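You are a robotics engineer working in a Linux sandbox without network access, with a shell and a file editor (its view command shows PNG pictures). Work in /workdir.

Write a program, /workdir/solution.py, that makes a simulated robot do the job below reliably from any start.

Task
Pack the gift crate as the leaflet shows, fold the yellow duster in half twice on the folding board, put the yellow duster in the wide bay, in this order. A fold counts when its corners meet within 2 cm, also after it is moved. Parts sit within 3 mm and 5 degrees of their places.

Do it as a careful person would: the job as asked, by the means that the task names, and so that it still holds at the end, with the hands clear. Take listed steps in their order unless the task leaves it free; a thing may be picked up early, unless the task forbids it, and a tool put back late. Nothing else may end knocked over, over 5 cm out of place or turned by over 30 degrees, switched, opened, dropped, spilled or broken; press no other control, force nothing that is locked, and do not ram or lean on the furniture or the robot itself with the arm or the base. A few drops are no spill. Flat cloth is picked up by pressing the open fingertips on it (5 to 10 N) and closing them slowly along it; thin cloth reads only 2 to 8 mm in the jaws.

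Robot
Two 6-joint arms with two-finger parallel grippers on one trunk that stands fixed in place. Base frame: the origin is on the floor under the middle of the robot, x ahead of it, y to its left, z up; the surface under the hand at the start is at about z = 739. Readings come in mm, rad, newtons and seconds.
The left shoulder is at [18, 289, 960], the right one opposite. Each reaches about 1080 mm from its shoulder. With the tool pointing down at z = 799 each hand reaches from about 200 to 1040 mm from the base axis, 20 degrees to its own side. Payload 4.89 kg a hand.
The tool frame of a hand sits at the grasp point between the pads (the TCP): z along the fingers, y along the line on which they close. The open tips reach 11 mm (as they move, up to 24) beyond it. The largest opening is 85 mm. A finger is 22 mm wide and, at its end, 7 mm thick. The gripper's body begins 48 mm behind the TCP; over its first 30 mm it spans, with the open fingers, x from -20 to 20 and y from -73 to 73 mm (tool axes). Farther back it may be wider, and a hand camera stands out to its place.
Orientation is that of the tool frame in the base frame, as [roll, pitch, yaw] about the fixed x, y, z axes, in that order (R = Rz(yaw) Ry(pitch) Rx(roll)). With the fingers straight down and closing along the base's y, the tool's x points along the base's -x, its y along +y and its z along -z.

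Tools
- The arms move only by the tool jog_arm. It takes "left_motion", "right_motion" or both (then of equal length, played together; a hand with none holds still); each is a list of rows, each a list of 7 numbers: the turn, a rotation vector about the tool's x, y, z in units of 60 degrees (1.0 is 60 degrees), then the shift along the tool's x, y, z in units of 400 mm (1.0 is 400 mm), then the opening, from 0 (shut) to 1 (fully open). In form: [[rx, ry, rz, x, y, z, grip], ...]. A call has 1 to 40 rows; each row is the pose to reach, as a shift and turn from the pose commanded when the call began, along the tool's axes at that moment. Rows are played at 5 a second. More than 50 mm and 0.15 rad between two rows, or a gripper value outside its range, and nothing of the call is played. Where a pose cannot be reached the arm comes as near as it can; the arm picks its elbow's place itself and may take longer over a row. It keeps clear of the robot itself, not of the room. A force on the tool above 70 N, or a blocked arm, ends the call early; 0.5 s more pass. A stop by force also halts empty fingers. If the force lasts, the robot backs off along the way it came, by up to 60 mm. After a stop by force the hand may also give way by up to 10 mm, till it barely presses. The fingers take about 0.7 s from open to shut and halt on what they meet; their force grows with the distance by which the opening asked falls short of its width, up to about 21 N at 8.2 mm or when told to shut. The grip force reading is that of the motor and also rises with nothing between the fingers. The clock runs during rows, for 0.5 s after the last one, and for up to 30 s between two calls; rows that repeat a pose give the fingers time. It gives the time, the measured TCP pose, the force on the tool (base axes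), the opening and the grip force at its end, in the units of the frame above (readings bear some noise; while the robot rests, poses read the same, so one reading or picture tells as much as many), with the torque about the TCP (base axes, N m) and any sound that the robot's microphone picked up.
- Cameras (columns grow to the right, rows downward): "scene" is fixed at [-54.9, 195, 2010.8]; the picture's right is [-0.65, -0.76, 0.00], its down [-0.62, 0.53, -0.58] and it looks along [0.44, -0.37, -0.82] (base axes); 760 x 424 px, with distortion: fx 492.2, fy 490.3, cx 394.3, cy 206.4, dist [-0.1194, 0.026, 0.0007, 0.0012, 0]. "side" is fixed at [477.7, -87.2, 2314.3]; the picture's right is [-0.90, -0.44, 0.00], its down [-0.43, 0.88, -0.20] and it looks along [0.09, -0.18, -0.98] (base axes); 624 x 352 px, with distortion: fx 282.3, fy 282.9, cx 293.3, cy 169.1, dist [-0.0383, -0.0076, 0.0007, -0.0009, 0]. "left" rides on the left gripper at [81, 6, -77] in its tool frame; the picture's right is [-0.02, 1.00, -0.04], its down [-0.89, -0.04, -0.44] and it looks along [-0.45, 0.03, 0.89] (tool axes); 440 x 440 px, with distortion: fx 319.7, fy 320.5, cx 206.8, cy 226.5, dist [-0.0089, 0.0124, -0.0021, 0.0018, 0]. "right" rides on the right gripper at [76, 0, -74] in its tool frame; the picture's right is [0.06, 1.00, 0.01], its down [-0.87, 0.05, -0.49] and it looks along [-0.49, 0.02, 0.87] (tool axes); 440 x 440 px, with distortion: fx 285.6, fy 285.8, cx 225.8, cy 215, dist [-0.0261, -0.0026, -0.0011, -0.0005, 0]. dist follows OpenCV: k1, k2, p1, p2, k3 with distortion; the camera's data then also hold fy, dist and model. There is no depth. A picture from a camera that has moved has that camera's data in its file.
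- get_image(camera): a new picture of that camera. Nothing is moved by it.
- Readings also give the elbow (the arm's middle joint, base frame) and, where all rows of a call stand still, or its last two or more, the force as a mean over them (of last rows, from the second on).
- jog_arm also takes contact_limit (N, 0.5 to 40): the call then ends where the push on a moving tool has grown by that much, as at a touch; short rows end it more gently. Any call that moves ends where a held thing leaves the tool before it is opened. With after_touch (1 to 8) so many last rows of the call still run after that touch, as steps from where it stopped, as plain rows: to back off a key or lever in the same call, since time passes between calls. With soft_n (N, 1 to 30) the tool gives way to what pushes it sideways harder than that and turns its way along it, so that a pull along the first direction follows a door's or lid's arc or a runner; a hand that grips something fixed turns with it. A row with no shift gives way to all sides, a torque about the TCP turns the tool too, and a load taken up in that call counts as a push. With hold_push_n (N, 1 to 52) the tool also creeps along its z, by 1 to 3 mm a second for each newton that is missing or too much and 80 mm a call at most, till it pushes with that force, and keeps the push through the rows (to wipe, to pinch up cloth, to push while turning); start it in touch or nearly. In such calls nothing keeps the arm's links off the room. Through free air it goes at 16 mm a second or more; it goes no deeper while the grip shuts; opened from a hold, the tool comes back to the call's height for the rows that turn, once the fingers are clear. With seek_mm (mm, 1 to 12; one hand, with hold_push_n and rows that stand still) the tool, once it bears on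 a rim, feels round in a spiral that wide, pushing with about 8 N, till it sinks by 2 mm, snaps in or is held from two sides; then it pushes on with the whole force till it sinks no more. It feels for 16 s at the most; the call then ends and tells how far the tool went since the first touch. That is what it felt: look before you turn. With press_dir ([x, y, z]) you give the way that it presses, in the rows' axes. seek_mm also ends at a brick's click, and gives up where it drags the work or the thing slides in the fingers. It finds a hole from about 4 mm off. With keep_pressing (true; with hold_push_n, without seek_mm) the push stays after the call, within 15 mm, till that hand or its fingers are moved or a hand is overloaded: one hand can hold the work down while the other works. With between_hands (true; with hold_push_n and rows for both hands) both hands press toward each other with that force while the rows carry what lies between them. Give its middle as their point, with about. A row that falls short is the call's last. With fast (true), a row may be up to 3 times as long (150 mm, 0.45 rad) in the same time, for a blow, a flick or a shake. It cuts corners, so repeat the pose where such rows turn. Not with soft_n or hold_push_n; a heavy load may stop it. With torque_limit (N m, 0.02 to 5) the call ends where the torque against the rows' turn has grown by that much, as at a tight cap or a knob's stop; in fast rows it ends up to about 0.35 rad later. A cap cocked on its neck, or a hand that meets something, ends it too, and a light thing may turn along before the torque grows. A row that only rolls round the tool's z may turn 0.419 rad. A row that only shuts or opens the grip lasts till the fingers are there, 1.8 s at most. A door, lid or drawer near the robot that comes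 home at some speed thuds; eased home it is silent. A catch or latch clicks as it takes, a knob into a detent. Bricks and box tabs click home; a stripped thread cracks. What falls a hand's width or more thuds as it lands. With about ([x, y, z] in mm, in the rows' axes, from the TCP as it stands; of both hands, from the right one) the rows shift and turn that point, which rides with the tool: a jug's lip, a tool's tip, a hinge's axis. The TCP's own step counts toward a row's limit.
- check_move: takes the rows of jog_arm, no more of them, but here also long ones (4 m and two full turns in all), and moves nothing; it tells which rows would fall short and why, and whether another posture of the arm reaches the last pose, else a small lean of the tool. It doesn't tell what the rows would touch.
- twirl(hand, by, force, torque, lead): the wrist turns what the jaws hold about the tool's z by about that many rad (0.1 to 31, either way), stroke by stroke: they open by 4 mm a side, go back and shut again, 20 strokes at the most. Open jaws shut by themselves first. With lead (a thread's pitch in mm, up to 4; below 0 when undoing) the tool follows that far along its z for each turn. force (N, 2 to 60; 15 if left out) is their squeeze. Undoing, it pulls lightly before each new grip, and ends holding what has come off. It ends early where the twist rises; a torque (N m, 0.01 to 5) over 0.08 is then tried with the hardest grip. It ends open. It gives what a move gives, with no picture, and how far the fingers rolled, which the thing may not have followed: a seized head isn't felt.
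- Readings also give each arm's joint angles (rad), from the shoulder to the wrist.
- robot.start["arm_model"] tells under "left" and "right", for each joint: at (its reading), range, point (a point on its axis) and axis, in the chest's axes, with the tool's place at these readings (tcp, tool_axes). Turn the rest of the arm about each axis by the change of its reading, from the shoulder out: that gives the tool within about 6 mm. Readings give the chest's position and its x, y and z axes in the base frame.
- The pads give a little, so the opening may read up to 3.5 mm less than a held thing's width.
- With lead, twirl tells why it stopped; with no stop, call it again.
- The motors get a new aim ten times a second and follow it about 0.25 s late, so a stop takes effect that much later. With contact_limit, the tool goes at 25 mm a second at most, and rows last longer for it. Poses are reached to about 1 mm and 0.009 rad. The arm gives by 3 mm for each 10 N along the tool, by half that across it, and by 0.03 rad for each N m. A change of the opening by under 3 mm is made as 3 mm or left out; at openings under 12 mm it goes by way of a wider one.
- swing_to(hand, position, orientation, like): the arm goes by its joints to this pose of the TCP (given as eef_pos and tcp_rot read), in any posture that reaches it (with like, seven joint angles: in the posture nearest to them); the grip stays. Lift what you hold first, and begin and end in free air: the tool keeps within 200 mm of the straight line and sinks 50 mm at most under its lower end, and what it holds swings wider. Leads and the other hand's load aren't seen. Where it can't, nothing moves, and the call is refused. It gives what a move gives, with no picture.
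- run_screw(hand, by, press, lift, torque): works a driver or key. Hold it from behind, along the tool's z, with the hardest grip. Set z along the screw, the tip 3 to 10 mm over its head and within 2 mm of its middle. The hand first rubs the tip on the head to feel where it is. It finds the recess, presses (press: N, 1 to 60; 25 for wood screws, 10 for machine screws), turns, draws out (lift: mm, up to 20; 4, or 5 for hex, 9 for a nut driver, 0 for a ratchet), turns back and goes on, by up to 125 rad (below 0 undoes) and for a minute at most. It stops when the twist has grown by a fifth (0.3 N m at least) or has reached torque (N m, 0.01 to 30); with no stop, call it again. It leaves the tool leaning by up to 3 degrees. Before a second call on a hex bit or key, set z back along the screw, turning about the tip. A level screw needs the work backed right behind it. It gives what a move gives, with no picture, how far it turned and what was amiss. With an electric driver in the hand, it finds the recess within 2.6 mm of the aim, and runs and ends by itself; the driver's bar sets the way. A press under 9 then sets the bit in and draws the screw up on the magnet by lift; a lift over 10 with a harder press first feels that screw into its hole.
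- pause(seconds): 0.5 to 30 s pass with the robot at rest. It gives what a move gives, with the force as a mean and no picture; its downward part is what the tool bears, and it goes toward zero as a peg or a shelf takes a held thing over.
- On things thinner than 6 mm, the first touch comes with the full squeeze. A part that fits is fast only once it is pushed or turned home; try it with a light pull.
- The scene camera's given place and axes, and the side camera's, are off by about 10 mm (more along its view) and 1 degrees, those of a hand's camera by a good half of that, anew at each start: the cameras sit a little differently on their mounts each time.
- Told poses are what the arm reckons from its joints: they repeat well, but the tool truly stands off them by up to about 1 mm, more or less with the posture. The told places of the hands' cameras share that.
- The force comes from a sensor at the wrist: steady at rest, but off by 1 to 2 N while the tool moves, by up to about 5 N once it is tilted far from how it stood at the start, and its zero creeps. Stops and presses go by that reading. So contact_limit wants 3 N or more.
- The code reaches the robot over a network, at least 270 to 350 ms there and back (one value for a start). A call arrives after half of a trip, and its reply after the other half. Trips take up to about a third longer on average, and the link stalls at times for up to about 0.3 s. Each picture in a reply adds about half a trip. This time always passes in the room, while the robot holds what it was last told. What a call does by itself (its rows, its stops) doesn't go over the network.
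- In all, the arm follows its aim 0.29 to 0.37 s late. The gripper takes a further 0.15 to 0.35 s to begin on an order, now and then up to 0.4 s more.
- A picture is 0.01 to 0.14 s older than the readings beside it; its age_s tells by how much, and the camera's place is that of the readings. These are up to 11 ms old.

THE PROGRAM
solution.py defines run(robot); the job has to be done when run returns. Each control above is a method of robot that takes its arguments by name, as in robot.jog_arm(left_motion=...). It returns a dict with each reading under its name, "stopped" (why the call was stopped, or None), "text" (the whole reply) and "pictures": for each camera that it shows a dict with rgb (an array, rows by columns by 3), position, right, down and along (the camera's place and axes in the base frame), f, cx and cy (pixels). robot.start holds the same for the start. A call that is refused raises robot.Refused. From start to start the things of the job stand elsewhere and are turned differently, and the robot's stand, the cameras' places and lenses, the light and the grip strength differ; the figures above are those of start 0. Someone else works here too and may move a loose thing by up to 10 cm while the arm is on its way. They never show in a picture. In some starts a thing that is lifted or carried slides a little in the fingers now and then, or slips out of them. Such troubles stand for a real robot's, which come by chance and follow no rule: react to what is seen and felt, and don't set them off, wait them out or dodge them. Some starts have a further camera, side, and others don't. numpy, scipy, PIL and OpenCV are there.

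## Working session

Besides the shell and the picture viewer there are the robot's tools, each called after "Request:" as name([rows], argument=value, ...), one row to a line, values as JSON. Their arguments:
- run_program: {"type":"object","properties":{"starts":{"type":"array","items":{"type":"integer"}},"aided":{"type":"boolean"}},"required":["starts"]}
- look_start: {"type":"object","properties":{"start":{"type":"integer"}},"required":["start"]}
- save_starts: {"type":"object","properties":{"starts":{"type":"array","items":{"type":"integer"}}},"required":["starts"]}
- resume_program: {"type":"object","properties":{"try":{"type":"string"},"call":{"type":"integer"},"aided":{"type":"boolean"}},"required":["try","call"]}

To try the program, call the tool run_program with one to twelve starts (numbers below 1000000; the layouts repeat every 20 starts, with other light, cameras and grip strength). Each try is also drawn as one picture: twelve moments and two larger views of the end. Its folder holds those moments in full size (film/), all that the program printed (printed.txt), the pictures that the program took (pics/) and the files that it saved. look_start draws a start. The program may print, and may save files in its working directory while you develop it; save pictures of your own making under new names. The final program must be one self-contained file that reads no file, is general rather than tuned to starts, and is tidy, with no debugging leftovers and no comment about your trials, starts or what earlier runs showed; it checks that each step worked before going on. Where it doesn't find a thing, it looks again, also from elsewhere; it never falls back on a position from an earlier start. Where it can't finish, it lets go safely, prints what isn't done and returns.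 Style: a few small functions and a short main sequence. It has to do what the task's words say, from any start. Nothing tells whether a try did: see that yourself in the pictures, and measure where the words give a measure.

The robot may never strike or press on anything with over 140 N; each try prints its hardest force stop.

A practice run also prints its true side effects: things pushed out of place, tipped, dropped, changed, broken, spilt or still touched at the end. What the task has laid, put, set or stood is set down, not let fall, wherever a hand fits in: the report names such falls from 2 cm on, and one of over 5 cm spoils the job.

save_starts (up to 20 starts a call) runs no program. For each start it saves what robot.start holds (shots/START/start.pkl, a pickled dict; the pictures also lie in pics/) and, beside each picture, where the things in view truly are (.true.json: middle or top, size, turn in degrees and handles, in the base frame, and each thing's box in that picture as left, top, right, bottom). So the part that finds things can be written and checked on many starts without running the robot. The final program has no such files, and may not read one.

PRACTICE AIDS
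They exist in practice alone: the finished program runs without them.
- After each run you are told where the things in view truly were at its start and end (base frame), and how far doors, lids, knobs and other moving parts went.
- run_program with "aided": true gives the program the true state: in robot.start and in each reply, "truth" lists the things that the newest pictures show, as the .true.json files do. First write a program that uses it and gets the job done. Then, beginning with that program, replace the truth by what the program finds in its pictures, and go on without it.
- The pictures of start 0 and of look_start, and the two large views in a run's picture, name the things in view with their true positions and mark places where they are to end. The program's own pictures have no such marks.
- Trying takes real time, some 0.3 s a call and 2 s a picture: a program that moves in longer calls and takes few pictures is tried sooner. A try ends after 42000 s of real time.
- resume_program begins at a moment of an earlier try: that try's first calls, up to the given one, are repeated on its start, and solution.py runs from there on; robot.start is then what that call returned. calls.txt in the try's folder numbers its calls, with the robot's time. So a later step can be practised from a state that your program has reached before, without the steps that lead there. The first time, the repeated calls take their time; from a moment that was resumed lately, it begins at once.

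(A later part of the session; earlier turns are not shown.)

```bash
cd /workdir && cat src/c_vision.py src/d_things.py
```

```text
# ---------------------------------------------------------------- edges

def chroma(tone):
    """Red and blue against green."""
    return tone[..., ::2] - tone[..., 1:2]


def pieces(corners, length=12.0, closed=False):
    """A polyline as short segments."""
    corners = np.array(list(corners) + list(corners[:1] if closed else []), float)
    cuts = [np.linspace(a, b, 1 + max(1, round(np.linalg.norm(b - a) / length))) for a, b in zip(corners, corners[1:])]
    return np.concatenate([np.stack([cut[:-1], cut[1:]], 1) for cut in cuts])


def rectangle(half_x, half_y, z):
    return np.array([[half_x, half_y, z], [-half_x, half_y, z], [-half_x, -half_y, z], [half_x, -half_y, z]], float)


def nearest_edges(picture, segments, reach):
    """Per segment: the edge point seen beside it, the image normal, its strength, and whether it is in view."""
    ends = picture.pixels(segments)
    middle, along = ends.mean(1), ends[:, 1] - ends[:, 0]
    normal = unit(along[:, ::-1] * [1, -1])
    across = np.arange(-reach - 1, reach + 1.25, 0.5)
    grid = (middle[:, None, None] + np.linspace(-0.35, 0.35, 5)[:, None, None] * along[:, None, None]
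            + across[:, None] * normal[:, None, None])
    tone, clear = picture.at(grid.reshape(len(ends), -1, 2))
    profile = np.exp(tone).reshape(len(ends), 5, -1, 3).mean(1)
    slope = np.linalg.norm((profile[:, 2:] - profile[:, :-2]) / profile.mean(1, keepdims=True), axis=-1)
    before, here, after = slope[:, :-2], slope[:, 1:-1], slope[:, 2:]
    peaks = here * (here >= before) * (here > after)
    best = np.arange(len(ends)), (np.sqrt(peaks) * np.exp(-0.7 * (across[2:-2] / reach) ** 2)).argmax(1)
    shift = across[2:-2][best[1]] + 0.25 * np.clip((after - before) / (2 * here - before - after + 1e-9), -1, 1)[best]
    return middle + shift[:, None] * normal, normal, peaks[best], clear.all(1)


def fit_edges(pictures, edges, spread, reaches, solids=()):
    """Find the corrections x, about as large as spread, that put edges(x, picture) on the pictures' edges.

    Returns x and the share of the visible segments that found an edge, for the worse of x's first two directions.
    """
    x = np.zeros(len(spread))
    for reach in reaches:
        found = []
        for picture in pictures:
            segments = edges(x, picture)
            point, normal, strength, seen = nearest_edges(picture, segments, reach)
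            for solid in solids:
                seen &= ~solid.hides(edges(0 * x, picture).mean(1), picture.pose.p)
            found.append((picture, seen, point[seen], normal[seen], strength[seen]))
        weight = np.clip((np.concatenate([f[-1] for f in found]) - 0.02) / 0.06, 0, 1)

        def misses(x):
            return np.concatenate([((picture.pixels(edges(x, picture)[seen]).mean(1) - point) * normal).sum(1)
                                   for picture, seen, point, normal, _ in found])

        for _ in range(3):
            miss = misses(x)
            slopes = np.column_stack([(misses(x + step) - miss) * 100 for step in np.diag(spread) / 100])
            trust = weight / (1 + (miss / (0.3 * reach)) ** 2)
            x = x - spread * np.linalg.solve(slopes.T * trust @ slopes + np.eye(len(x)),
                                             slopes.T @ (trust * miss) + x / spread)
    telling = slopes[:, :2] ** 2
    return x, ((weight * (np.abs(misses(x)) < 1.3)) @ telling / (telling.sum(0) + 2)).min()


# ---------------------------------------------------------------- the table

BOARD_HALF, BOARD_TOP = 160.0, 5.0


def spot_board(pictures, z):
    """The table's frame under the middle of the green folding board, roughly, and how clearly it shows."""
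    best = (0.0, None)
    for yaw in np.arange(-30, 31, 2) * DEG:
        frame = level([550, 250, z + BOARD_TOP], yaw)
        points = frame(sheet(np.arange(-480, 480, 4), np.arange(-680, 680, 4)))
        score = np.zeros((4,) + points.shape[:2])
        for picture in pictures:
            tone, clear = picture.sample(points)
            green = np.where(clear, -chroma(tone)[..., 0], np.nan)
            for k, (axis, sign) in enumerate(itertools.product((0, 1), (1, -1))):
                step = np.roll(green, 38 * sign, axis) - np.roll(green, 42 * sign, axis)
                step = ndimage.uniform_filter1d(np.clip(np.nan_to_num(step) / 0.15, -1, 1), 80, 1 - axis)
                score[k] = np.maximum(score[k], step)
        cell = np.unravel_index(score.mean(0).argmax(), score.shape[1:])
        if score.mean(0)[cell] > best[0]:
            best = score.mean(0)[cell], level(points[cell] - BOARD_TOP * UP, yaw)
    return best[1], best[0]


def fit_board(pictures, table):
    outline = pieces(rectangle(BOARD_HALF, BOARD_HALF, BOARD_TOP), 16, closed=True)
    outward = np.cross(unit(outline[:, 1] - outline[:, 0]), UP)

    def edges(x, picture):
        facing = outward @ table.local(picture.pose.p) > BOARD_HALF
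        return (table @ level(x[:3], x[3]))(outline - BOARD_TOP * UP * facing[:, None, None])

    x, _ = fit_edges(pictures, edges, [10, 10, 10, 0.05], (8, 5, 3, 2))
    return table @ level(x[:3], x[3])


def table_grey(pictures, table):
    """The colour of the bare table beside the board, as these pictures show it."""
    points = table(sheet(np.arange(170, 200, 4), np.arange(-400, 150, 4)))
    return np.median(np.vstack([tone[clear] for tone, clear in (p.sample(points) for p in pictures)]), axis=0)


# ---------------------------------------------------------------- the crate and its parts

def merge(samples):
    """The mean of several pictures' values, each where it has a clear view."""
    total = sum(values * clear[..., None] for values, clear in samples)
    return total / np.maximum(sum(clear for _, clear in samples), 1)[..., None]


def shade(tone):
    """Brightness, red and blue."""
    return np.concatenate([tone[..., 1:2], chroma(tone)], -1)


def from_above(pictures, points):
    """Per point of a level grid: the way its edges run, as a vector of twice their angle, and its shade."""
    samples = []
    for picture in pictures:
        tone, clear = picture.sample(points)
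        dx, dy = np.gradient(cv2.GaussianBlur(tone, (0, 0), 0.8), axis=(0, 1))
        xx, yy, xy = (dx * dx).sum(-1), (dy * dy).sum(-1), (dx * dy).sum(-1)
        run = np.stack([yy - xx, -2 * xy], -1) / (xx + yy + 0.004)[..., None]
        samples.append((np.concatenate([run, shade(tone - picture.owner.grey)], -1), clear))
    return np.float32(merge(samples))


def gather(image, cells, weights=1.0):
    """Per cell of the image: the weighted mean of the cells at these offsets from it."""
    cells = np.round(cells).astype(int)
    reach = np.abs(cells).max(0)
    kernel = np.zeros(2 * reach + 1, np.float32)
    np.add.at(kernel, tuple((cells + reach).T), weights / len(cells))
    return cv2.filter2D(image, -1, kernel, borderType=cv2.BORDER_CONSTANT)


def ring(radius, z, count=24):
    return np.array([radius * heading(angle) + z * UP for angle in np.arange(count) * 2 * np.pi / count])


class Thing:
    """An upright thing. Its measures hold for scale 1, in a frame under the middle of its foot.

    Each kind gives rims (its level outlines), patches (points, their shade, and the leeway of that),
    blocks (the arguments of Boxes; so many of them are hollow) and edges(eye). A part also gives its height,
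    the lowest point that fingertips may reach on it, its width there, and the turns in degrees at which it can be gripped and at which it fits.
    """
    pose, scale, patches, bands, hollow = None, 1.0, (), (), 0

    def solids(self, pose=None):
        return [Box(pose or self.pose, *(self.scale * np.array(v) for v in block)) for block in self.blocks]

    def spot(self, pictures, area, half_size, yaws, scales=None, cell=1.0, taken=()):
        """Look for the best match round the origin of the frame that it would stand on. Returns how good it is."""
        margin = 1.15 * np.linalg.norm(self.rims[0][..., :2], axis=-1).max() + 8
        grid = sheet(*(np.arange(-half - margin, half + margin, cell) for half in half_size))
        heights = {points[..., 2].max() for points in self.rims + [patch[0] for patch in self.patches]}
        layers = {z: from_above(pictures, area(grid + self.scale * z * UP)) for z in heights}
        free = (np.abs(grid[..., :2]) <= half_size).all(-1)
        for box in taken:
            free &= box.distance(area(grid + 20 * UP)) > 8
        best = -np.inf
        for yaw, scale in itertools.product(yaws, [self.scale] if scales is None else scales):
            to_cells = turn(UP * yaw * DEG)[:2].T * scale / cell
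            score = np.where(free, 0.0, -9.0)
            for rim in self.rims:
                middles, angle = rim.mean(1) @ to_cells, 2 * bearing(((rim[:, 1] - rim[:, 0]) @ to_cells).T)
                for k, weights in enumerate((np.cos(angle), np.sin(angle))):
                    score = score + gather(layers[rim[0, 0, 2]][..., k], middles, weights) / len(self.rims)
            for points, colour, leeway in self.patches:
                miss = (gather(layers[points[0, 2]][..., 2:], points @ to_cells) - colour) / leeway
                score = score - 0.05 * np.minimum((miss ** 2).sum(-1), 12)
            for points, weight in self.bands:
                score = score + weight * gather(layers[points[0, 2]][..., 2], points @ to_cells)
            if score.max() > best:
                best, self.scale = score.max(), scale
                self.pose = area @ level(grid.reshape(-1, 3)[score.argmax()], yaw * DEG)
        return best

    def fit(self, pictures, others=(), lift=1e-4, growth=1e-6):
        """Refine the pose by the edges in the pictures. Returns the share of them that was found."""
        def edges(x, picture):
            return (self.pose @ level(x[:3], x[3]))((self.scale + x[4]) * shapes[picture])

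        shapes = {picture: self.edges(self.pose.local(picture.pose.p) / self.scale) for picture in pictures}
        solids = self.solids()[self.hollow:] + [box for other in others for box in other.solids()]
        x, share = fit_edges(pictures, edges, [3, 3, lift, 0.05, growth], (6, 4, 3, 2), solids)
        self.pose, self.scale = self.pose @ level(x[:3], x[3]), self.scale + x[4]
        return share


class Crate(Thing):
    """Its x runs from the open front to the back wall."""
    name = "gift crate"
    LENGTH, WIDTH, WALL, RIM, FLOOR = 151.0, 87.9, 7.35, 46.5, 5.5
    SIDE_GROOVES, BACK_GROOVES, GROOVE = (88.3, 30.7, -141.5), (27.8, -27.8), 3.25

    def __init__(self):
        x, y = self.LENGTH, self.WIDTH
        back, side = x - self.WALL, y - self.WALL
        self.outer = np.array([[-x, y, 0], [x, y, 0], [x, -y, 0], [-x, -y, 0]])
        self.inner = np.array([[-x, -side, 0], [back, -side, 0], [back, side, 0], [-x, side, 0]])
        self.tops = []
        self.add_top(np.vstack([self.outer, self.inner]) + self.RIM * UP)
        self.blocks = [([-x, side, 0], [x, y, self.RIM]), ([-x, -y, 0], [x, -side, self.RIM]),
                       ([back, -y, 0], [x, y, self.RIM]), ([-x, -y, 0], [x, y, self.FLOOR])]
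        lips = [-self.GROOVE, self.GROOVE]
        self.lips = np.vstack([lattice(np.add.outer(self.SIDE_GROOVES, lips).flat, [-side, side], [0]),
                               lattice([back], np.add.outer(self.BACK_GROOVES, lips).flat, [0])])

    def add_top(self, outline):
        """Count the top of a wall or of a fitted board among the lines that the crate is known by."""
        self.tops.append(outline)
        self.rims = [np.vstack([pieces(top, 2, closed=True) for top in self.tops])]

    def edges(self, eye):
        sill = self.inner[[0, 3]] + self.FLOOR * UP * (eye[0] > -self.LENGTH)
        grooves = [pieces([lip + 10 * UP, lip + self.RIM * UP], 9) for lip in self.lips]
        return np.vstack([*(pieces(top, closed=True) for top in self.tops), pieces(sill), *grooves])

    def bulk(self):
        reach = self.scale * np.array([self.LENGTH + 7, self.WIDTH + 7, self.RIM + 4])
        return Box(self.pose, reach * [-1, -1, 0], reach)

    def bay(self):
        """The frame on the floor in the middle of the wide bay."""
        return self.pose @ Pose(self.scale * np.array([np.mean(self.SIDE_GROOVES[1:]), 0, self.FLOOR]))


class Slat(Thing):
    """A divider or the name board, standing on its edge along its x. Slots open downward."""
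    height, width = 39.0, 5.25

    def __init__(self, name, length, colour, leeway, slots=()):
        self.name, self.slots = name, slots
        self.turns, self.grip_turns = (0,) if slots else (0, 180), (0, 180)
        self.hold = [31.5 if slots else 0, 0, 12.5]
        self.top = rectangle(length / 2, self.width / 2, self.height)
        outline = pieces(self.top, 1, closed=True)
        self.rims = [outline, outline, np.vstack([pieces(self.top[[0, 3]], 1), pieces(self.top[[1, 2]], 1)])]
        self.patches = [(lattice(np.arange(-length / 2, length / 2), [0], [self.height]), colour, leeway)]
        self.blocks = [(self.top[2] * [1, 1, 0], self.top[0])]

    def edges(self, eye):
        uprights = [pieces([corner, corner - 30 * UP], 6) for corner in self.top]
        return np.vstack([pieces(self.top, closed=True), *uprights])

    def slot_contrast(self, pictures, others):
        """How much more its face shows slots where they should be than where they would be if it were turned round."""
        samples = []
        for picture in pictures:
            eye = unit(self.pose.local(picture.pose.p))[1]
            xs = np.add.outer(np.outer([1, -1], self.slots), [-5.5, 0, 5.5]).ravel()
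            points = self.pose(self.scale * lattice(xs, [np.sign(eye) * 3], range(9, 18))).reshape(len(xs), -1, 3)
            tone, clear = picture.sample(points)
            for box in (box for other in others for box in other.solids()):
                clear &= ~box.hides(points, picture.pose.p)
            samples.append((tone - picture.owner.grey, clear & (abs(eye) > 0.3)))
        beside, at, beyond_it = np.moveaxis(shade(merge(samples)).mean(1).reshape(2, -1, 3, 3), 2, 0)
        depth = ((at - beside) * (at - beyond_it)).sum((1, 2))
        return depth[0] - depth[1]


class Round(Thing):
    """A bottle, spool or jar, as drums (radius, from, to) stacked from the top down."""
    turns = grip_turns = range(0, 360, 15)

    def __init__(self, name, drums, patches):
        self.name, self.drums, self.patches = name, drums, patches
        radius, _, self.height = drums[0]
        self.width, self.hold = 2 * radius, [0, 0, max(self.height - 20, 43.5)]
        self.rims = [pieces(ring(radius, self.height), 1, closed=True)]
        self.blocks = [([-r, -r, low], [r, r, high], r) for r, low, high in drums]

    def edges(self, eye):
        lines = [pieces(ring(self.width / 2, self.height), closed=True)]
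        for (radius, low, high), side in itertools.product(self.drums, (1, -1)):
            flank = radius * heading(bearing(eye) + side * np.arccos(radius / max(np.hypot(*eye[:2]), radius)))
            lines.append(pieces([flank + low * UP, flank + high * UP], 8))
        return np.vstack(lines)


class Pot(Thing):
    """A square pot that narrows toward its foot; its corners stand a little above its rim."""
    name = "seedling pot"
    turns = grip_turns = range(0, 360, 90)
    hollow = 1
    height, width, hold = 62.0, 43.5, [0, 0, 43.5]
    rims = [pieces(rectangle(half, half, 57.5), 1, closed=True) for half in (21.6, 18.2)]
    patches = [(ring(9, 57.5), [-0.72, 0.15, -0.15], [0.4, 0.08, 0.12])]
    bands = [(pieces(rectangle(half, half, 57.5), 1, closed=True)[:, 0], weight)
             for half, weight in ((16.5, -0.35), (19.9, 0.5), (23.3, -0.15))]
    blocks = [([-22, -22, 45], [22, 22, 62]), ([-17, -17, 0], [17, 17, 45])]

    def edges(self, eye):
        rim = [pieces([[half, -12, 57.5], [half, 12, 57.5]], 6) for half in (21.6, 18.2)]
        side = np.vstack(rim + [pieces([[17.5, 17.5, 5], [21.4, 21.4, 55]], 10)])
        return np.vstack([level([0, 0, 0], angle * DEG)(side) for angle in self.turns])


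def kit():
    """The parts in the leaflet's order, each with its place in the crate: x, y and turn in degrees."""
    long = ("long divider", 165, [0.22, 0.06, -0.08], [0.35, 0.07, 0.12])
    short = ("short divider", 123, [-0.24, 0.21, -0.2], [0.35, 0.09, 0.15], (-53.7, 3.8))
    bottle = [(11.05, 70, 86.8), (18.3, 0, 55)]
    feed = [(ring(6, 86.8), [0.65, 0, 0.05], [0.35, 0.08, 0.15]), (ring(16, 57), [-0.2, -0.3, -0.1], [0.6, 0.2, 0.2])]
    oil = [(ring(6, 86.8), [-0.43, 0, 0.08], [0.4, 0.08, 0.13]), (ring(16, 57), [-0.7, 0.25, -0.15], [0.4, 0.15, 0.2])]
    spool = [(ring(14, 62.6), [0.32, 0.17, -0.26], [0.35, 0.09, 0.16])]
    wax = [(ring(14, 60.7), [0.38, 0.19, -0.85], [0.35, 0.12, 0.3])]
    return {Slat(*long): (88.3, 0, 90), Slat(*long): (30.7, 0, 90),
            Slat(*short): (84.4, 27.8, 0), Slat(*short): (84.4, -27.8, 0),
            Round("twine spool", [(20.75, 0, 62.6)], spool): (117.3, 0, 0),
            Round("feed bottle", bottle, feed): (117.3, 55.5, 0),
            Round("oil bottle", bottle, oil): (117.3, -55.5, 0),
            Pot(): (59.5, 55.5, 0), Pot(): (59.5, -55.5, 0),
            Round("wax jar", [(21.65, 0, 60.7)], wax): (59.5, 0, 0),
            Slat("name board", 165, [-0.6, 0.72, 0], [0.35, 0.2, 0.3]): (-141.5, 0, 90)}
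```

```bash
cd /workdir && cat src/e_bench.py src/f_pack.py
```

```text
# ---------------------------------------------------------------- getting about

CRATE_AREA, RACK_AREA = [30, -285, 25], [104, -509, 35]  # where to look, in table axes
GOODS_AREA, LEAFLET_AREA = [-90, -530, 35], [300, -440, 95]


class Bench:
    """The two arms, and what is known about the table and the things on it."""

    def __init__(self, robot):
        self.robot = robot
        self.arms = self.left, self.right = Arm(robot, "left"), Arm(robot, "right")
        self.table = self.crate = None
        self.parts, self.packed = kit(), []

    def other(self, arm):
        return self.right if arm is self.left else self.left

    def others(self, part):
        return [thing for thing in (self.crate, *self.parts) if thing is not part and thing.pose]

    def ahead(self, arm, point):
        """The direction from the arm's shoulder to a point, in degrees from the table's x."""
        return (bearing(point - arm.base) - self.table.yaw) / DEG

    def furniture(self):
        """The shelf beside the table, the wall behind it and the room that the leaflet may take."""
        return [Box(self.table, [65, -1500, -700], [600, -688, 1200]),
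                Box(self.table, [490, -1500, -700], [900, 1500, 1200]),
                Box(self.table @ Pose([215, -285, 0], turn([0, 0.62, 0])), [0, -260, 0], [200, 260, 345])]

    def room(self, arm, pose):
        """How far the arm stays from the furniture."""
        spheres, hand = arm.spheres(pose), pose(hand_points(60))
        return min(min(box.distance(spheres).min() - 45, box.distance(hand).min() + 15) for box in self.furniture())

    def aloft(self, pose, height):
        """The pose, raised if need be till all of the hand is this high over the table."""
        return pose + UP * max(0, self.table.p[2] + height - pose(hand_points(0))[:, 2].min())

    def route(self, arm, start, goal, height):
        """Stops on a way over the things on the table that keeps off the furniture, or None."""
        up, over = (within_reach(arm, self.aloft(pose, height)) for pose in (start, goal))
        front = self.table([-130, -330, height + 70])
        round_shoulder = [tool(arm.base + [280, 400, 100], 60 * DEG)] * int(min(start.p[0], goal.p[0]) < arm.base[0])
        for detour in ([], [Pose(front, up.R)], [Pose(front, over.R)], [Pose(front, up.R), Pose(front, over.R)]):
            stops = [start, up, *round_shoulder, *detour, over, goal]
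            poses = [pose for a, b in zip(stops, stops[1:]) for pose in arm.line(a, b, arm.steps(a, b, BRISK))]
            least = min(20, self.room(arm, start) - 2)
            if all(arm.reaches(pose, slack=1) and self.room(arm, pose) > least for pose in poses):
                return poses
        return None

    def travel(self, arm, goal, opening=None, height=115, step=BRISK):
        """Go to a pose in free air; the other arm makes way. Returns why the arm stopped early, or None."""
        poses = self.route(arm, arm.pose, goal, height)
        if poses is None:
            raise Failed(f"the {arm.name} arm has no free way")
        if self.crowded(arm, poses):
            self.park(self.other(arm))
        return arm.move(*poses, opening=opening, step=step + 0.01 * (step > SLOW))

    def crowded(self, arm, poses):
        other = self.other(arm)
        theirs = np.vstack([other.spheres(other.pose), other.pose.p])
        ours = np.vstack([np.vstack([arm.spheres(pose), pose.p]) for pose in poses])
        return np.linalg.norm(ours[:, None] - theirs, axis=-1).min() < 200 and not self.parked(other)

    def parked(self, arm):
        return np.linalg.norm(arm.pose.p - arm.rest.p) < 20

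    def park(self, arm):
        if not self.parked(arm):
            arm.move(*(self.route(arm, arm.pose, arm.rest, 130) or [self.aloft(arm.pose, 130)]), step=BRISK + 0.01)

    def view(self, arm, target, distance, yaw, slant, height=105):
        """A picture of a place given in table axes, from near the direction asked for, or None."""
        for more in (0, 8, 16, 24):
            pose = arm.viewpoint(self.table(target), distance, self.table.yaw + yaw * DEG, (slant + more) * DEG)
            pose = self.aloft(pose, height)
            if arm.reaches(pose) and self.room(arm, pose) > 35 and self.route(arm, arm.pose, pose, height):
                self.travel(arm, pose, None, height)
                return arm.look()
        return None

    def views(self, arm, target, directions):
        pictures = [self.view(arm, target, *direction) for direction in directions]
        return [picture for picture in pictures if picture]


def find_table(bench):
    """Place the table by its folding board, seen from above; look further round if it isn't under the left hand."""
    arm, rough_z = bench.left, 740
    pictures = [arm.picture]
    places = [[550, 300, rough_z], [550, 500, rough_z], [650, 150, rough_z], [450, 350, rough_z]]
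    for place in places:
        table, clearness = spot_board(pictures, rough_z)
        poses = [arm.viewpoint(table.p if clearness > 0.3 else place, 420, 0, slant * DEG) for slant in (0, 10, 20, 30)]
        pose = next(filter(arm.reaches, poses), poses[-1])
        if bench.crowded(arm, [pose]):
            bench.right.move(bench.right.pose + [350 - bench.right.pose.p[0], 0, 0])
        arm.move(pose, step=BRISK)
        pictures.append(arm.look())
        table, clearness = spot_board(pictures[-1:], rough_z)
        if clearness > 0.55:
            bench.table = fit_board(pictures, table)
            return pictures
    raise Failed("the folding board is not to be seen")


def circle_crate(bench, arm):
    """Pictures of the crate's part of the table from all round."""
    ahead = bench.ahead(arm, bench.table(CRATE_AREA))
    return bench.views(arm, CRATE_AREA, [(330, ahead - 100, 10), (300, ahead - 60, 38), (400, ahead - 20, 5),
                                         (330, ahead + 20, 40), (280, ahead + 60, 30), (330, ahead + 100, 10),
                                         (380, 0, 0)])


# ---------------------------------------------------------------- finding the parts

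CLEAR_MATCH, FAINT_MATCH = 0.38, 0.2
RACK_FLOOR = 5.0


def find_crate(bench, pictures):
    crate = Crate()
    area, yaws, scales = bench.table @ level([-10, -285, 0]), np.arange(-24, 25, 1.5), np.arange(0.9, 1.15, 0.02)
    crate.spot(pictures[::2], area, (120, 110), yaws, scales, cell=2)
    scales = crate.scale + np.arange(-0.02, 0.021, 0.008)
    if crate.spot(pictures[1::2], crate.pose, (8, 8), np.arange(-1.5, 2, 0.5), scales) < CLEAR_MATCH:
        raise Failed("the crate is not to be seen")
    crate.fit(pictures, lift=3, growth=0.02)
    return crate


def spot_part(bench, part, pictures):
    """Look for a part in pictures of the rack or the table. Tells whether it is there."""
    others = bench.others(part)
    taken = [bench.crate.bulk()] + [box for other in others for box in other.solids()]
    ground = bench.table + UP * (bench.crate.pose.p[2] - bench.table.p[2])
    if isinstance(part, Slat):
        area, half_size, yaws = level([*RACK_AREA[:2], RACK_FLOOR * part.scale]), (105, 50), range(82, 99)
    else:
        area, half_size, yaws = level([45, -515, 0]), (245, 165), range(0, 90, 4) if isinstance(part, Pot) else [0]
    score = part.spot(pictures, ground @ area, half_size, yaws, taken=taken)
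    note("spot", part.name, round(score, 2))
    if score < CLEAR_MATCH:
        part.pose = None
        return False
    part.fit(pictures, others)
    return True


def take_stock(bench):
    """Look all round, set the cameras right and find the crate and its parts."""
    pictures, around, rack = find_table(bench), {}, []
    bench.park(bench.right)
    for arm in bench.arms:
        around[arm] = circle_crate(bench, arm)
        pictures += around[arm] + bench.views(arm, LEAFLET_AREA, [(260, -arm.side * 20, 45)])
        rack += bench.views(arm, RACK_AREA, [(260, 0, 35), (260, -arm.side * 45, 20), (300, 0, 5)])
    goods = view_goods(bench, 0)
    calibrate(bench.arms, pictures + rack + goods)
    bench.table = fit_board(pictures[:9], bench.table)
    for arm in bench.arms:
        arm.grey = table_grey(around[arm], bench.table)
    bench.crate = find_crate(bench, around[bench.left] + around[bench.right])
    for part in bench.parts:
        part.scale = bench.crate.scale
        spot_part(bench, part, rack if isinstance(part, Slat) else goods)
    for part in bench.parts:
        if part.pose and isinstance(part, Slat) and part.slots:
            face_right_way(bench, part, rack)


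def view_goods(bench, turned):
    near = [(350, turned + yaw, slant) for yaw, slant in ((0, 0), (60, 20), (-60, 20), (0, 25))]
    far = [(350, turned - 30, 35), (350, turned, 45)]
    return bench.views(bench.right, GOODS_AREA, near) + bench.views(bench.right, [130, -610, 35], far)


def face_right_way(bench, slat, pictures):
    """Tell by its slots which way round a divider stands."""
    for direction in ((240, 0, 38), (220, 15, 30), (220, -15, 45), None):
        contrast = slat.slot_contrast(pictures, bench.others(slat)) if pictures else 0
        note("slots", round(contrast, 2))
        if abs(contrast) > 0.05:
            slat.pose = slat.pose @ level([0, 0, 0], np.pi * (contrast < 0))
            return
        pictures = direction and bench.views(bench.right, bench.table.local(slat.pose(15 * UP)), [direction])
    raise Failed(f"the slots of the {slat.name} are not to be seen")


def search(bench, part):
    """Find a part that is not where it was last seen."""
    for turned in (0, 25, -25):
        if isinstance(part, Slat):
            pictures = bench.views(bench.right, RACK_AREA, [(280, turned, 35), (280, turned + 45, 20), (320, 0, 5)])
        else:
            pictures = view_goods(bench, turned)
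        if spot_part(bench, part, pictures):
            if isinstance(part, Slat) and part.slots:
                face_right_way(bench, part, pictures)
            return
    raise Failed(f"the {part.name} is not to be found")


def confirm(bench, part, pictures):
    """Refine a part's pose in close pictures. Tells whether it is still there."""
    before = part.pose
    score = part.spot(pictures, part.pose, (10, 10), [0] if isinstance(part, Round) else range(-6, 7))
    share = part.fit(pictures, bench.others(part), lift=0.3 if len(pictures) > 1 else 1e-4)
    note("confirm", "%.2f %.2f" % (score, share), before.local(part.pose.p).round(1), err(part))
    if score < FAINT_MATCH:
        part.pose = None
    return part.pose is not None


def track_crate(bench, arm, picture, leeway=0.0):
    """Follow the crate and what is in it, once it is off by the leeway. Tells whether the picture was enough."""
    crate, before = bench.crate, bench.crate.pose
    share = crate.fit([picture], bench.others(crate), lift=0.3)
    shift = np.linalg.norm(crate.pose.p - before.p)
    note("crate", "%.2f" % share, before.local(crate.pose.p).round(1), err(crate))
    steady = share > 0.35 and shift < 4
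    if not steady:
        ahead = bench.ahead(arm, before.p)
        pictures = bench.views(arm, bench.table.local(before.p), [(400, ahead + yaw, 10, 180) for yaw in (-40, 40, 0)])
        if crate.spot(pictures, before, (120, 120), np.arange(-30, 31, 1.5), cell=2) < FAINT_MATCH:
            raise Failed("the crate is not to be seen")
        crate.spot(pictures, crate.pose, (4, 4), np.arange(-1.5, 2, 0.5))
        crate.fit(pictures)
        note("REFOUND crate", err(crate))
    elif shift < leeway:
        crate.pose = before
    for part in bench.packed:
        part.pose = crate.pose @ before.inverse() @ part.pose
    return steady


def close_view(bench, arm, part, like):
    """Pictures, one or none, from close above a part, with the hand turned as in the pose given."""
    yaw = (bearing(-like.R[:, 0]) - bench.table.yaw) / DEG
    return bench.views(arm, bench.table.local(part.pose(part.scale * part.height * UP)), [(220, yaw, 0)])


# ---------------------------------------------------------------- packing

def clearance(pose, opening, obstacles):
    """How far the hand stays from the obstacles on its way straight down to the pose."""
    points = pose(hand_points(opening)) + np.arange(0, 61, 12)[:, None, None] * UP
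    return min(box.distance(points).min() for box in obstacles)


def grip_on(part, pitch):
    """The tool's pose in the frame of a part that it holds as deeply as it may."""
    depth = part.scale * (part.height - part.hold[2])
    pose = tool(part.scale * np.array(part.hold) + depth / 2 * UP, 0, pitch * DEG)
    past_middle = (depth / 2 - 11 * abs(np.sin(pitch * DEG))) / np.cos(pitch * DEG)
    return pose @ Pose([0, 0, past_middle - tip_reach(part.scale * part.width)])


def best_stance(bench, arm, part, frames, pitch, opening):
    """Of several frames of the part, the one in which this grip is easiest, and how easy."""
    obstacles = [box for other in bench.others(part) for box in other.solids()]
    stances = [(-np.inf, None)]
    for frame in frames:
        pose = frame @ grip_on(part, pitch)
        over = bench.aloft(pose, carrying_height(part))
        if arm.reaches(pose) and arm.reaches(over):
            room, gap = min(bench.room(arm, pose), bench.room(arm, over)), clearance(pose, opening, obstacles)
            if room > 22 and gap > 0:
                _, stretch, roll = arm.posture(pose)
                strain = abs(roll) + max(stretch - 760, 0) / 20
                stances.append((2 * min(gap, 5) + min(room, 60) / 10 - strain, frame))
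    return max(stances, key=lambda stance: stance[0])


def carrying_height(part):
    return part.scale * (105 + part.hold[2]) + 10


def openings(part):
    """The jaws' opening to take a part and to let go of it."""
    width = part.scale * part.width
    return width + 16, max(width + 5, 15)


def plan_transfer(bench, part, goal, arms=None):
    """The arm and its poses to take the part and to set it at the goal, or None."""
    best = (-np.inf, None)
    for arm, pitch in itertools.product(arms or bench.arms, range(-40, 41, 10)):
        for grip_turns in [part.grip_turns] if len(part.turns) > 1 else zip(part.grip_turns):
            frames = ([pose @ level([0, 0, 0], angle * DEG) for angle in grip_turns] for pose in (part.pose, goal))
            (ease, start), (more, end) = (best_stance(bench, arm, part, choice, pitch, opening)
                                          for choice, opening in zip(frames, openings(part)))
            ease += more - (pitch / 14) ** 2 - 2 * bench.parked(arm)
            if ease > best[0]:
                best = ease, (arm, start @ grip_on(part, pitch), end @ grip_on(part, pitch))
    return best[1]


def seat_of(bench, part):
    x, y, angle = bench.parts[part]
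    return bench.crate.pose @ level(bench.crate.scale * np.array([x, y, Crate.FLOOR]), angle * DEG)


def pick_up(bench, part, arm, grip):
    """Look at the part and take it with the grip that is given in its frame. Tells whether the jaws hold it."""
    start = part.pose @ grip
    pictures = close_view(bench, arm, part, start)
    bench.travel(arm, bench.aloft(start, 105), FULL_OPENING, 105)
    if not confirm(bench, part, [arm.look()]) or not confirm(bench, part, pictures + [arm.picture]):
        return False
    arm.move(arm.pose, opening=openings(part)[0])
    stopped = arm.move(part.pose @ grip, step=5, contact_limit=7)
    if not stopped:
        arm.move(arm.pose, opening=0)
    note("grip", stopped, arm.width, inhand(part, arm, grip))
    if stopped or abs(arm.width + 0.5 - part.scale * part.width) > 3:
        withdraw(bench, arm, openings(part)[0])
        return False
    arm.load = [box.corners() for box in part.solids(grip.inverse())]
    part.pose = None
    arm.move(arm.pose + 20 * UP, step=8)
    return True


def withdraw(bench, arm, opening):
    arm.load = []
    arm.move(arm.pose, opening=opening)
    arm.move(arm.pose, arm.pose + 25 * UP, step=12)
    arm.move(bench.aloft(arm.pose, 105))
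    arm.move(arm.pose, opening=FULL_OPENING)


def touch_down(arm, pose, limit):
    """Go down to the pose till something bears. Returns how far above the pose that was."""
    if arm.pose.p[2] < pose.p[2] + 14 or not arm.move(pose + 8 * UP, step=4, contact_limit=limit):
        arm.move(pose + -4 * UP, step=3, contact_limit=limit)
    return arm.pose.p[2] - pose.p[2]


def sway(arm, pose, width):
    """Rock the two ends of a board from side to side, each at its own pace, while bearing down lightly."""
    beat = np.linspace(0, 1, 33)
    near, far = (width * np.sin(2 * np.pi * swings * beat) for swings in (4, 3))
    arm.play([level(pose.p + pose.R[:, 1] * (a + b) / 2 - depth * UP, (a - b) / 160) @ Pose(np.zeros(3), pose.R)
              for a, b, depth in zip(near, far, 3.5 * beat)], contact_limit=14)


def slot_in(slat, arm, pose):
    """Lower a board into its grooves, feeling for them where it catches. Tells whether it went in."""
    above = touch_down(arm, pose, 5)
    for width, along in ((1.5, 0), (2.5, 0), (2, 3), (2, -3), (3.5, 0)):
        on_rim, before = above > 30 * slat.scale, above
        note("down", round(above, 1))
        if above < 5:
            break
        if on_rim:
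            aim = pose + along * unit(np.cross(pose.R[:, 1], UP))
            arm.move(arm.pose + 3 * UP, aim + (above + 3) * UP, aim + above * UP, step=3)
        sway(arm, arm.pose, width if on_rim else 1.2)
        above = touch_down(arm, Pose([*arm.pose.p[:2], pose.p[2]], pose.R), 7)
        if not on_rim and before - above < 5:
            break
    return above < 5


def set_in_bay(bench, part, arm, grip):
    """Stand the held part in the wide bay, where it can be taken afresh."""
    bay = bench.crate.bay() @ Pose([-8, 0, 0])
    for frame in (bay @ level([0, 0, 0], angle * DEG) for angle in part.grip_turns):
        over = bench.aloft(frame @ grip, carrying_height(part))
        if arm.reaches(frame @ grip) and bench.route(arm, arm.pose, over, carrying_height(part)):
            bench.travel(arm, over, None, carrying_height(part), SLOW)
            if touch_down(arm, frame @ grip, 15) > 3:
                arm.move(arm.pose, opening=part.scale * part.width + 7)
                touch_down(arm, frame @ grip + 4 * UP, 8)
                arm.move(arm.pose, opening=0)
            part.pose = frame
            return withdraw(bench, arm, openings(part)[0])
    raise Failed(f"the {part.name} cannot be set down")


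def bring_over(bench, part, arm, grip, seated):
    """Carry the part to just over its place; seated is the tool's pose there. Tells whether it is still held."""
    high, sightings = carrying_height(part), 0
    for _ in range(6):
        end = bench.crate.pose @ seated
        goal = end + part.scale * (Crate.RIM - Crate.FLOOR + 20) * UP if sightings else bench.aloft(end, high)
        stopped = bench.travel(arm, goal, None, high, SLOW)
        arm.look()
        note("held", arm.width, inhand(part, arm, grip))
        if stopped or arm.width < 2:
            return False
        steady = track_crate(bench, arm, arm.picture, leeway=0 if isinstance(part, Slat) else 2.5)
        sightings = sightings + 1 if steady else 0
        if sightings == 2:
            break
    return True


def press_home(bench, slat, arm):
    """Press on a board with the shut fingers, which also tells how high it stands."""
    top = slat.pose(slat.scale * np.array([slat.hold[0], 0, slat.height]))
    lowest = arm.pose([np.clip(-110 * arm.pose.R[2, 0], -11, 11), 0, tip_reach(0)])
    over, touching = arm.pose, arm.pose + (top - lowest)
    arm.move(over, opening=0)
    slat.pose = slat.pose + touch_down(arm, touching, 8) * UP
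    arm.move(over)
    arm.move(over, opening=FULL_OPENING)


def is_seated(bench, part, arm):
    """Check a part against its place: a board by touch, and goods from above."""
    if isinstance(part, Slat):
        press_home(bench, part, arm)
    pictures = close_view(bench, arm, part, arm.pose) or [arm.look()]
    track_crate(bench, arm, pictures[0])
    if isinstance(part, Slat):
        note("SET", part.name, seat_err(part))
        note("home", round(seat_of(bench, part).local(part.pose.p)[2], 1))
        return abs(seat_of(bench, part).local(part.pose.p)[2]) < 3.2
    if not confirm(bench, part, pictures):
        return False
    off = seat_of(bench, part).inverse() @ part.pose
    askew = 0 if isinstance(part, Round) else abs(wrap(off.yaw, np.pi / 2)) / DEG
    note("SET", part.name, off.p[:2].round(1), round(askew, 1), seat_err(part))
    return np.hypot(*off.p[:2]) < 2.0 and askew < 3.5


def transfer(bench, part):
    """Take the part from where it was last seen and set it in its place. Tells whether it sits there."""
    plan = plan_transfer(bench, part, seat_of(bench, part))
    if plan is None:
        raise Failed(f"no hand gets at the {part.name}")
    arm, start, end = plan
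    grip, seated = part.pose.inverse() @ start, bench.crate.pose.inverse() @ end
    note("PLAN", part.name, arm.name, round(np.arcsin(-start.R[2, 0]) / DEG))
    if not pick_up(bench, part, arm, grip):
        return False
    if not bring_over(bench, part, arm, grip, seated):
        note("LOST")
        withdraw(bench, arm, FULL_OPENING)
        return False
    end = bench.crate.pose @ seated
    if not (slot_in(part, arm, end) if isinstance(part, Slat) else touch_down(arm, end, 5) < 25):
        note("BLOCKED", inhand(part, arm, grip))
        arm.move(end + 70 * UP, step=8)
        set_in_bay(bench, part, arm, grip)
        return False
    note("down", round(arm.pose.p[2] - end.p[2], 1), inhand(part, arm, grip))
    part.pose = bench.crate.pose @ seated @ grip.inverse()
    withdraw(bench, arm, openings(part)[1])
    return is_seated(bench, part, arm)


def pack(bench, part):
    for _ in range(6):
        if part.pose is None:
            search(bench, part)
        if transfer(bench, part):
            bench.packed.append(part)
            part.pose = seat_of(bench, part)
            if isinstance(part, Slat):
                bench.crate.add_top(bench.crate.pose.local(part.pose(part.scale * part.top)) / part.scale)
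            return
    raise Failed(f"the {part.name} does not go in")
```

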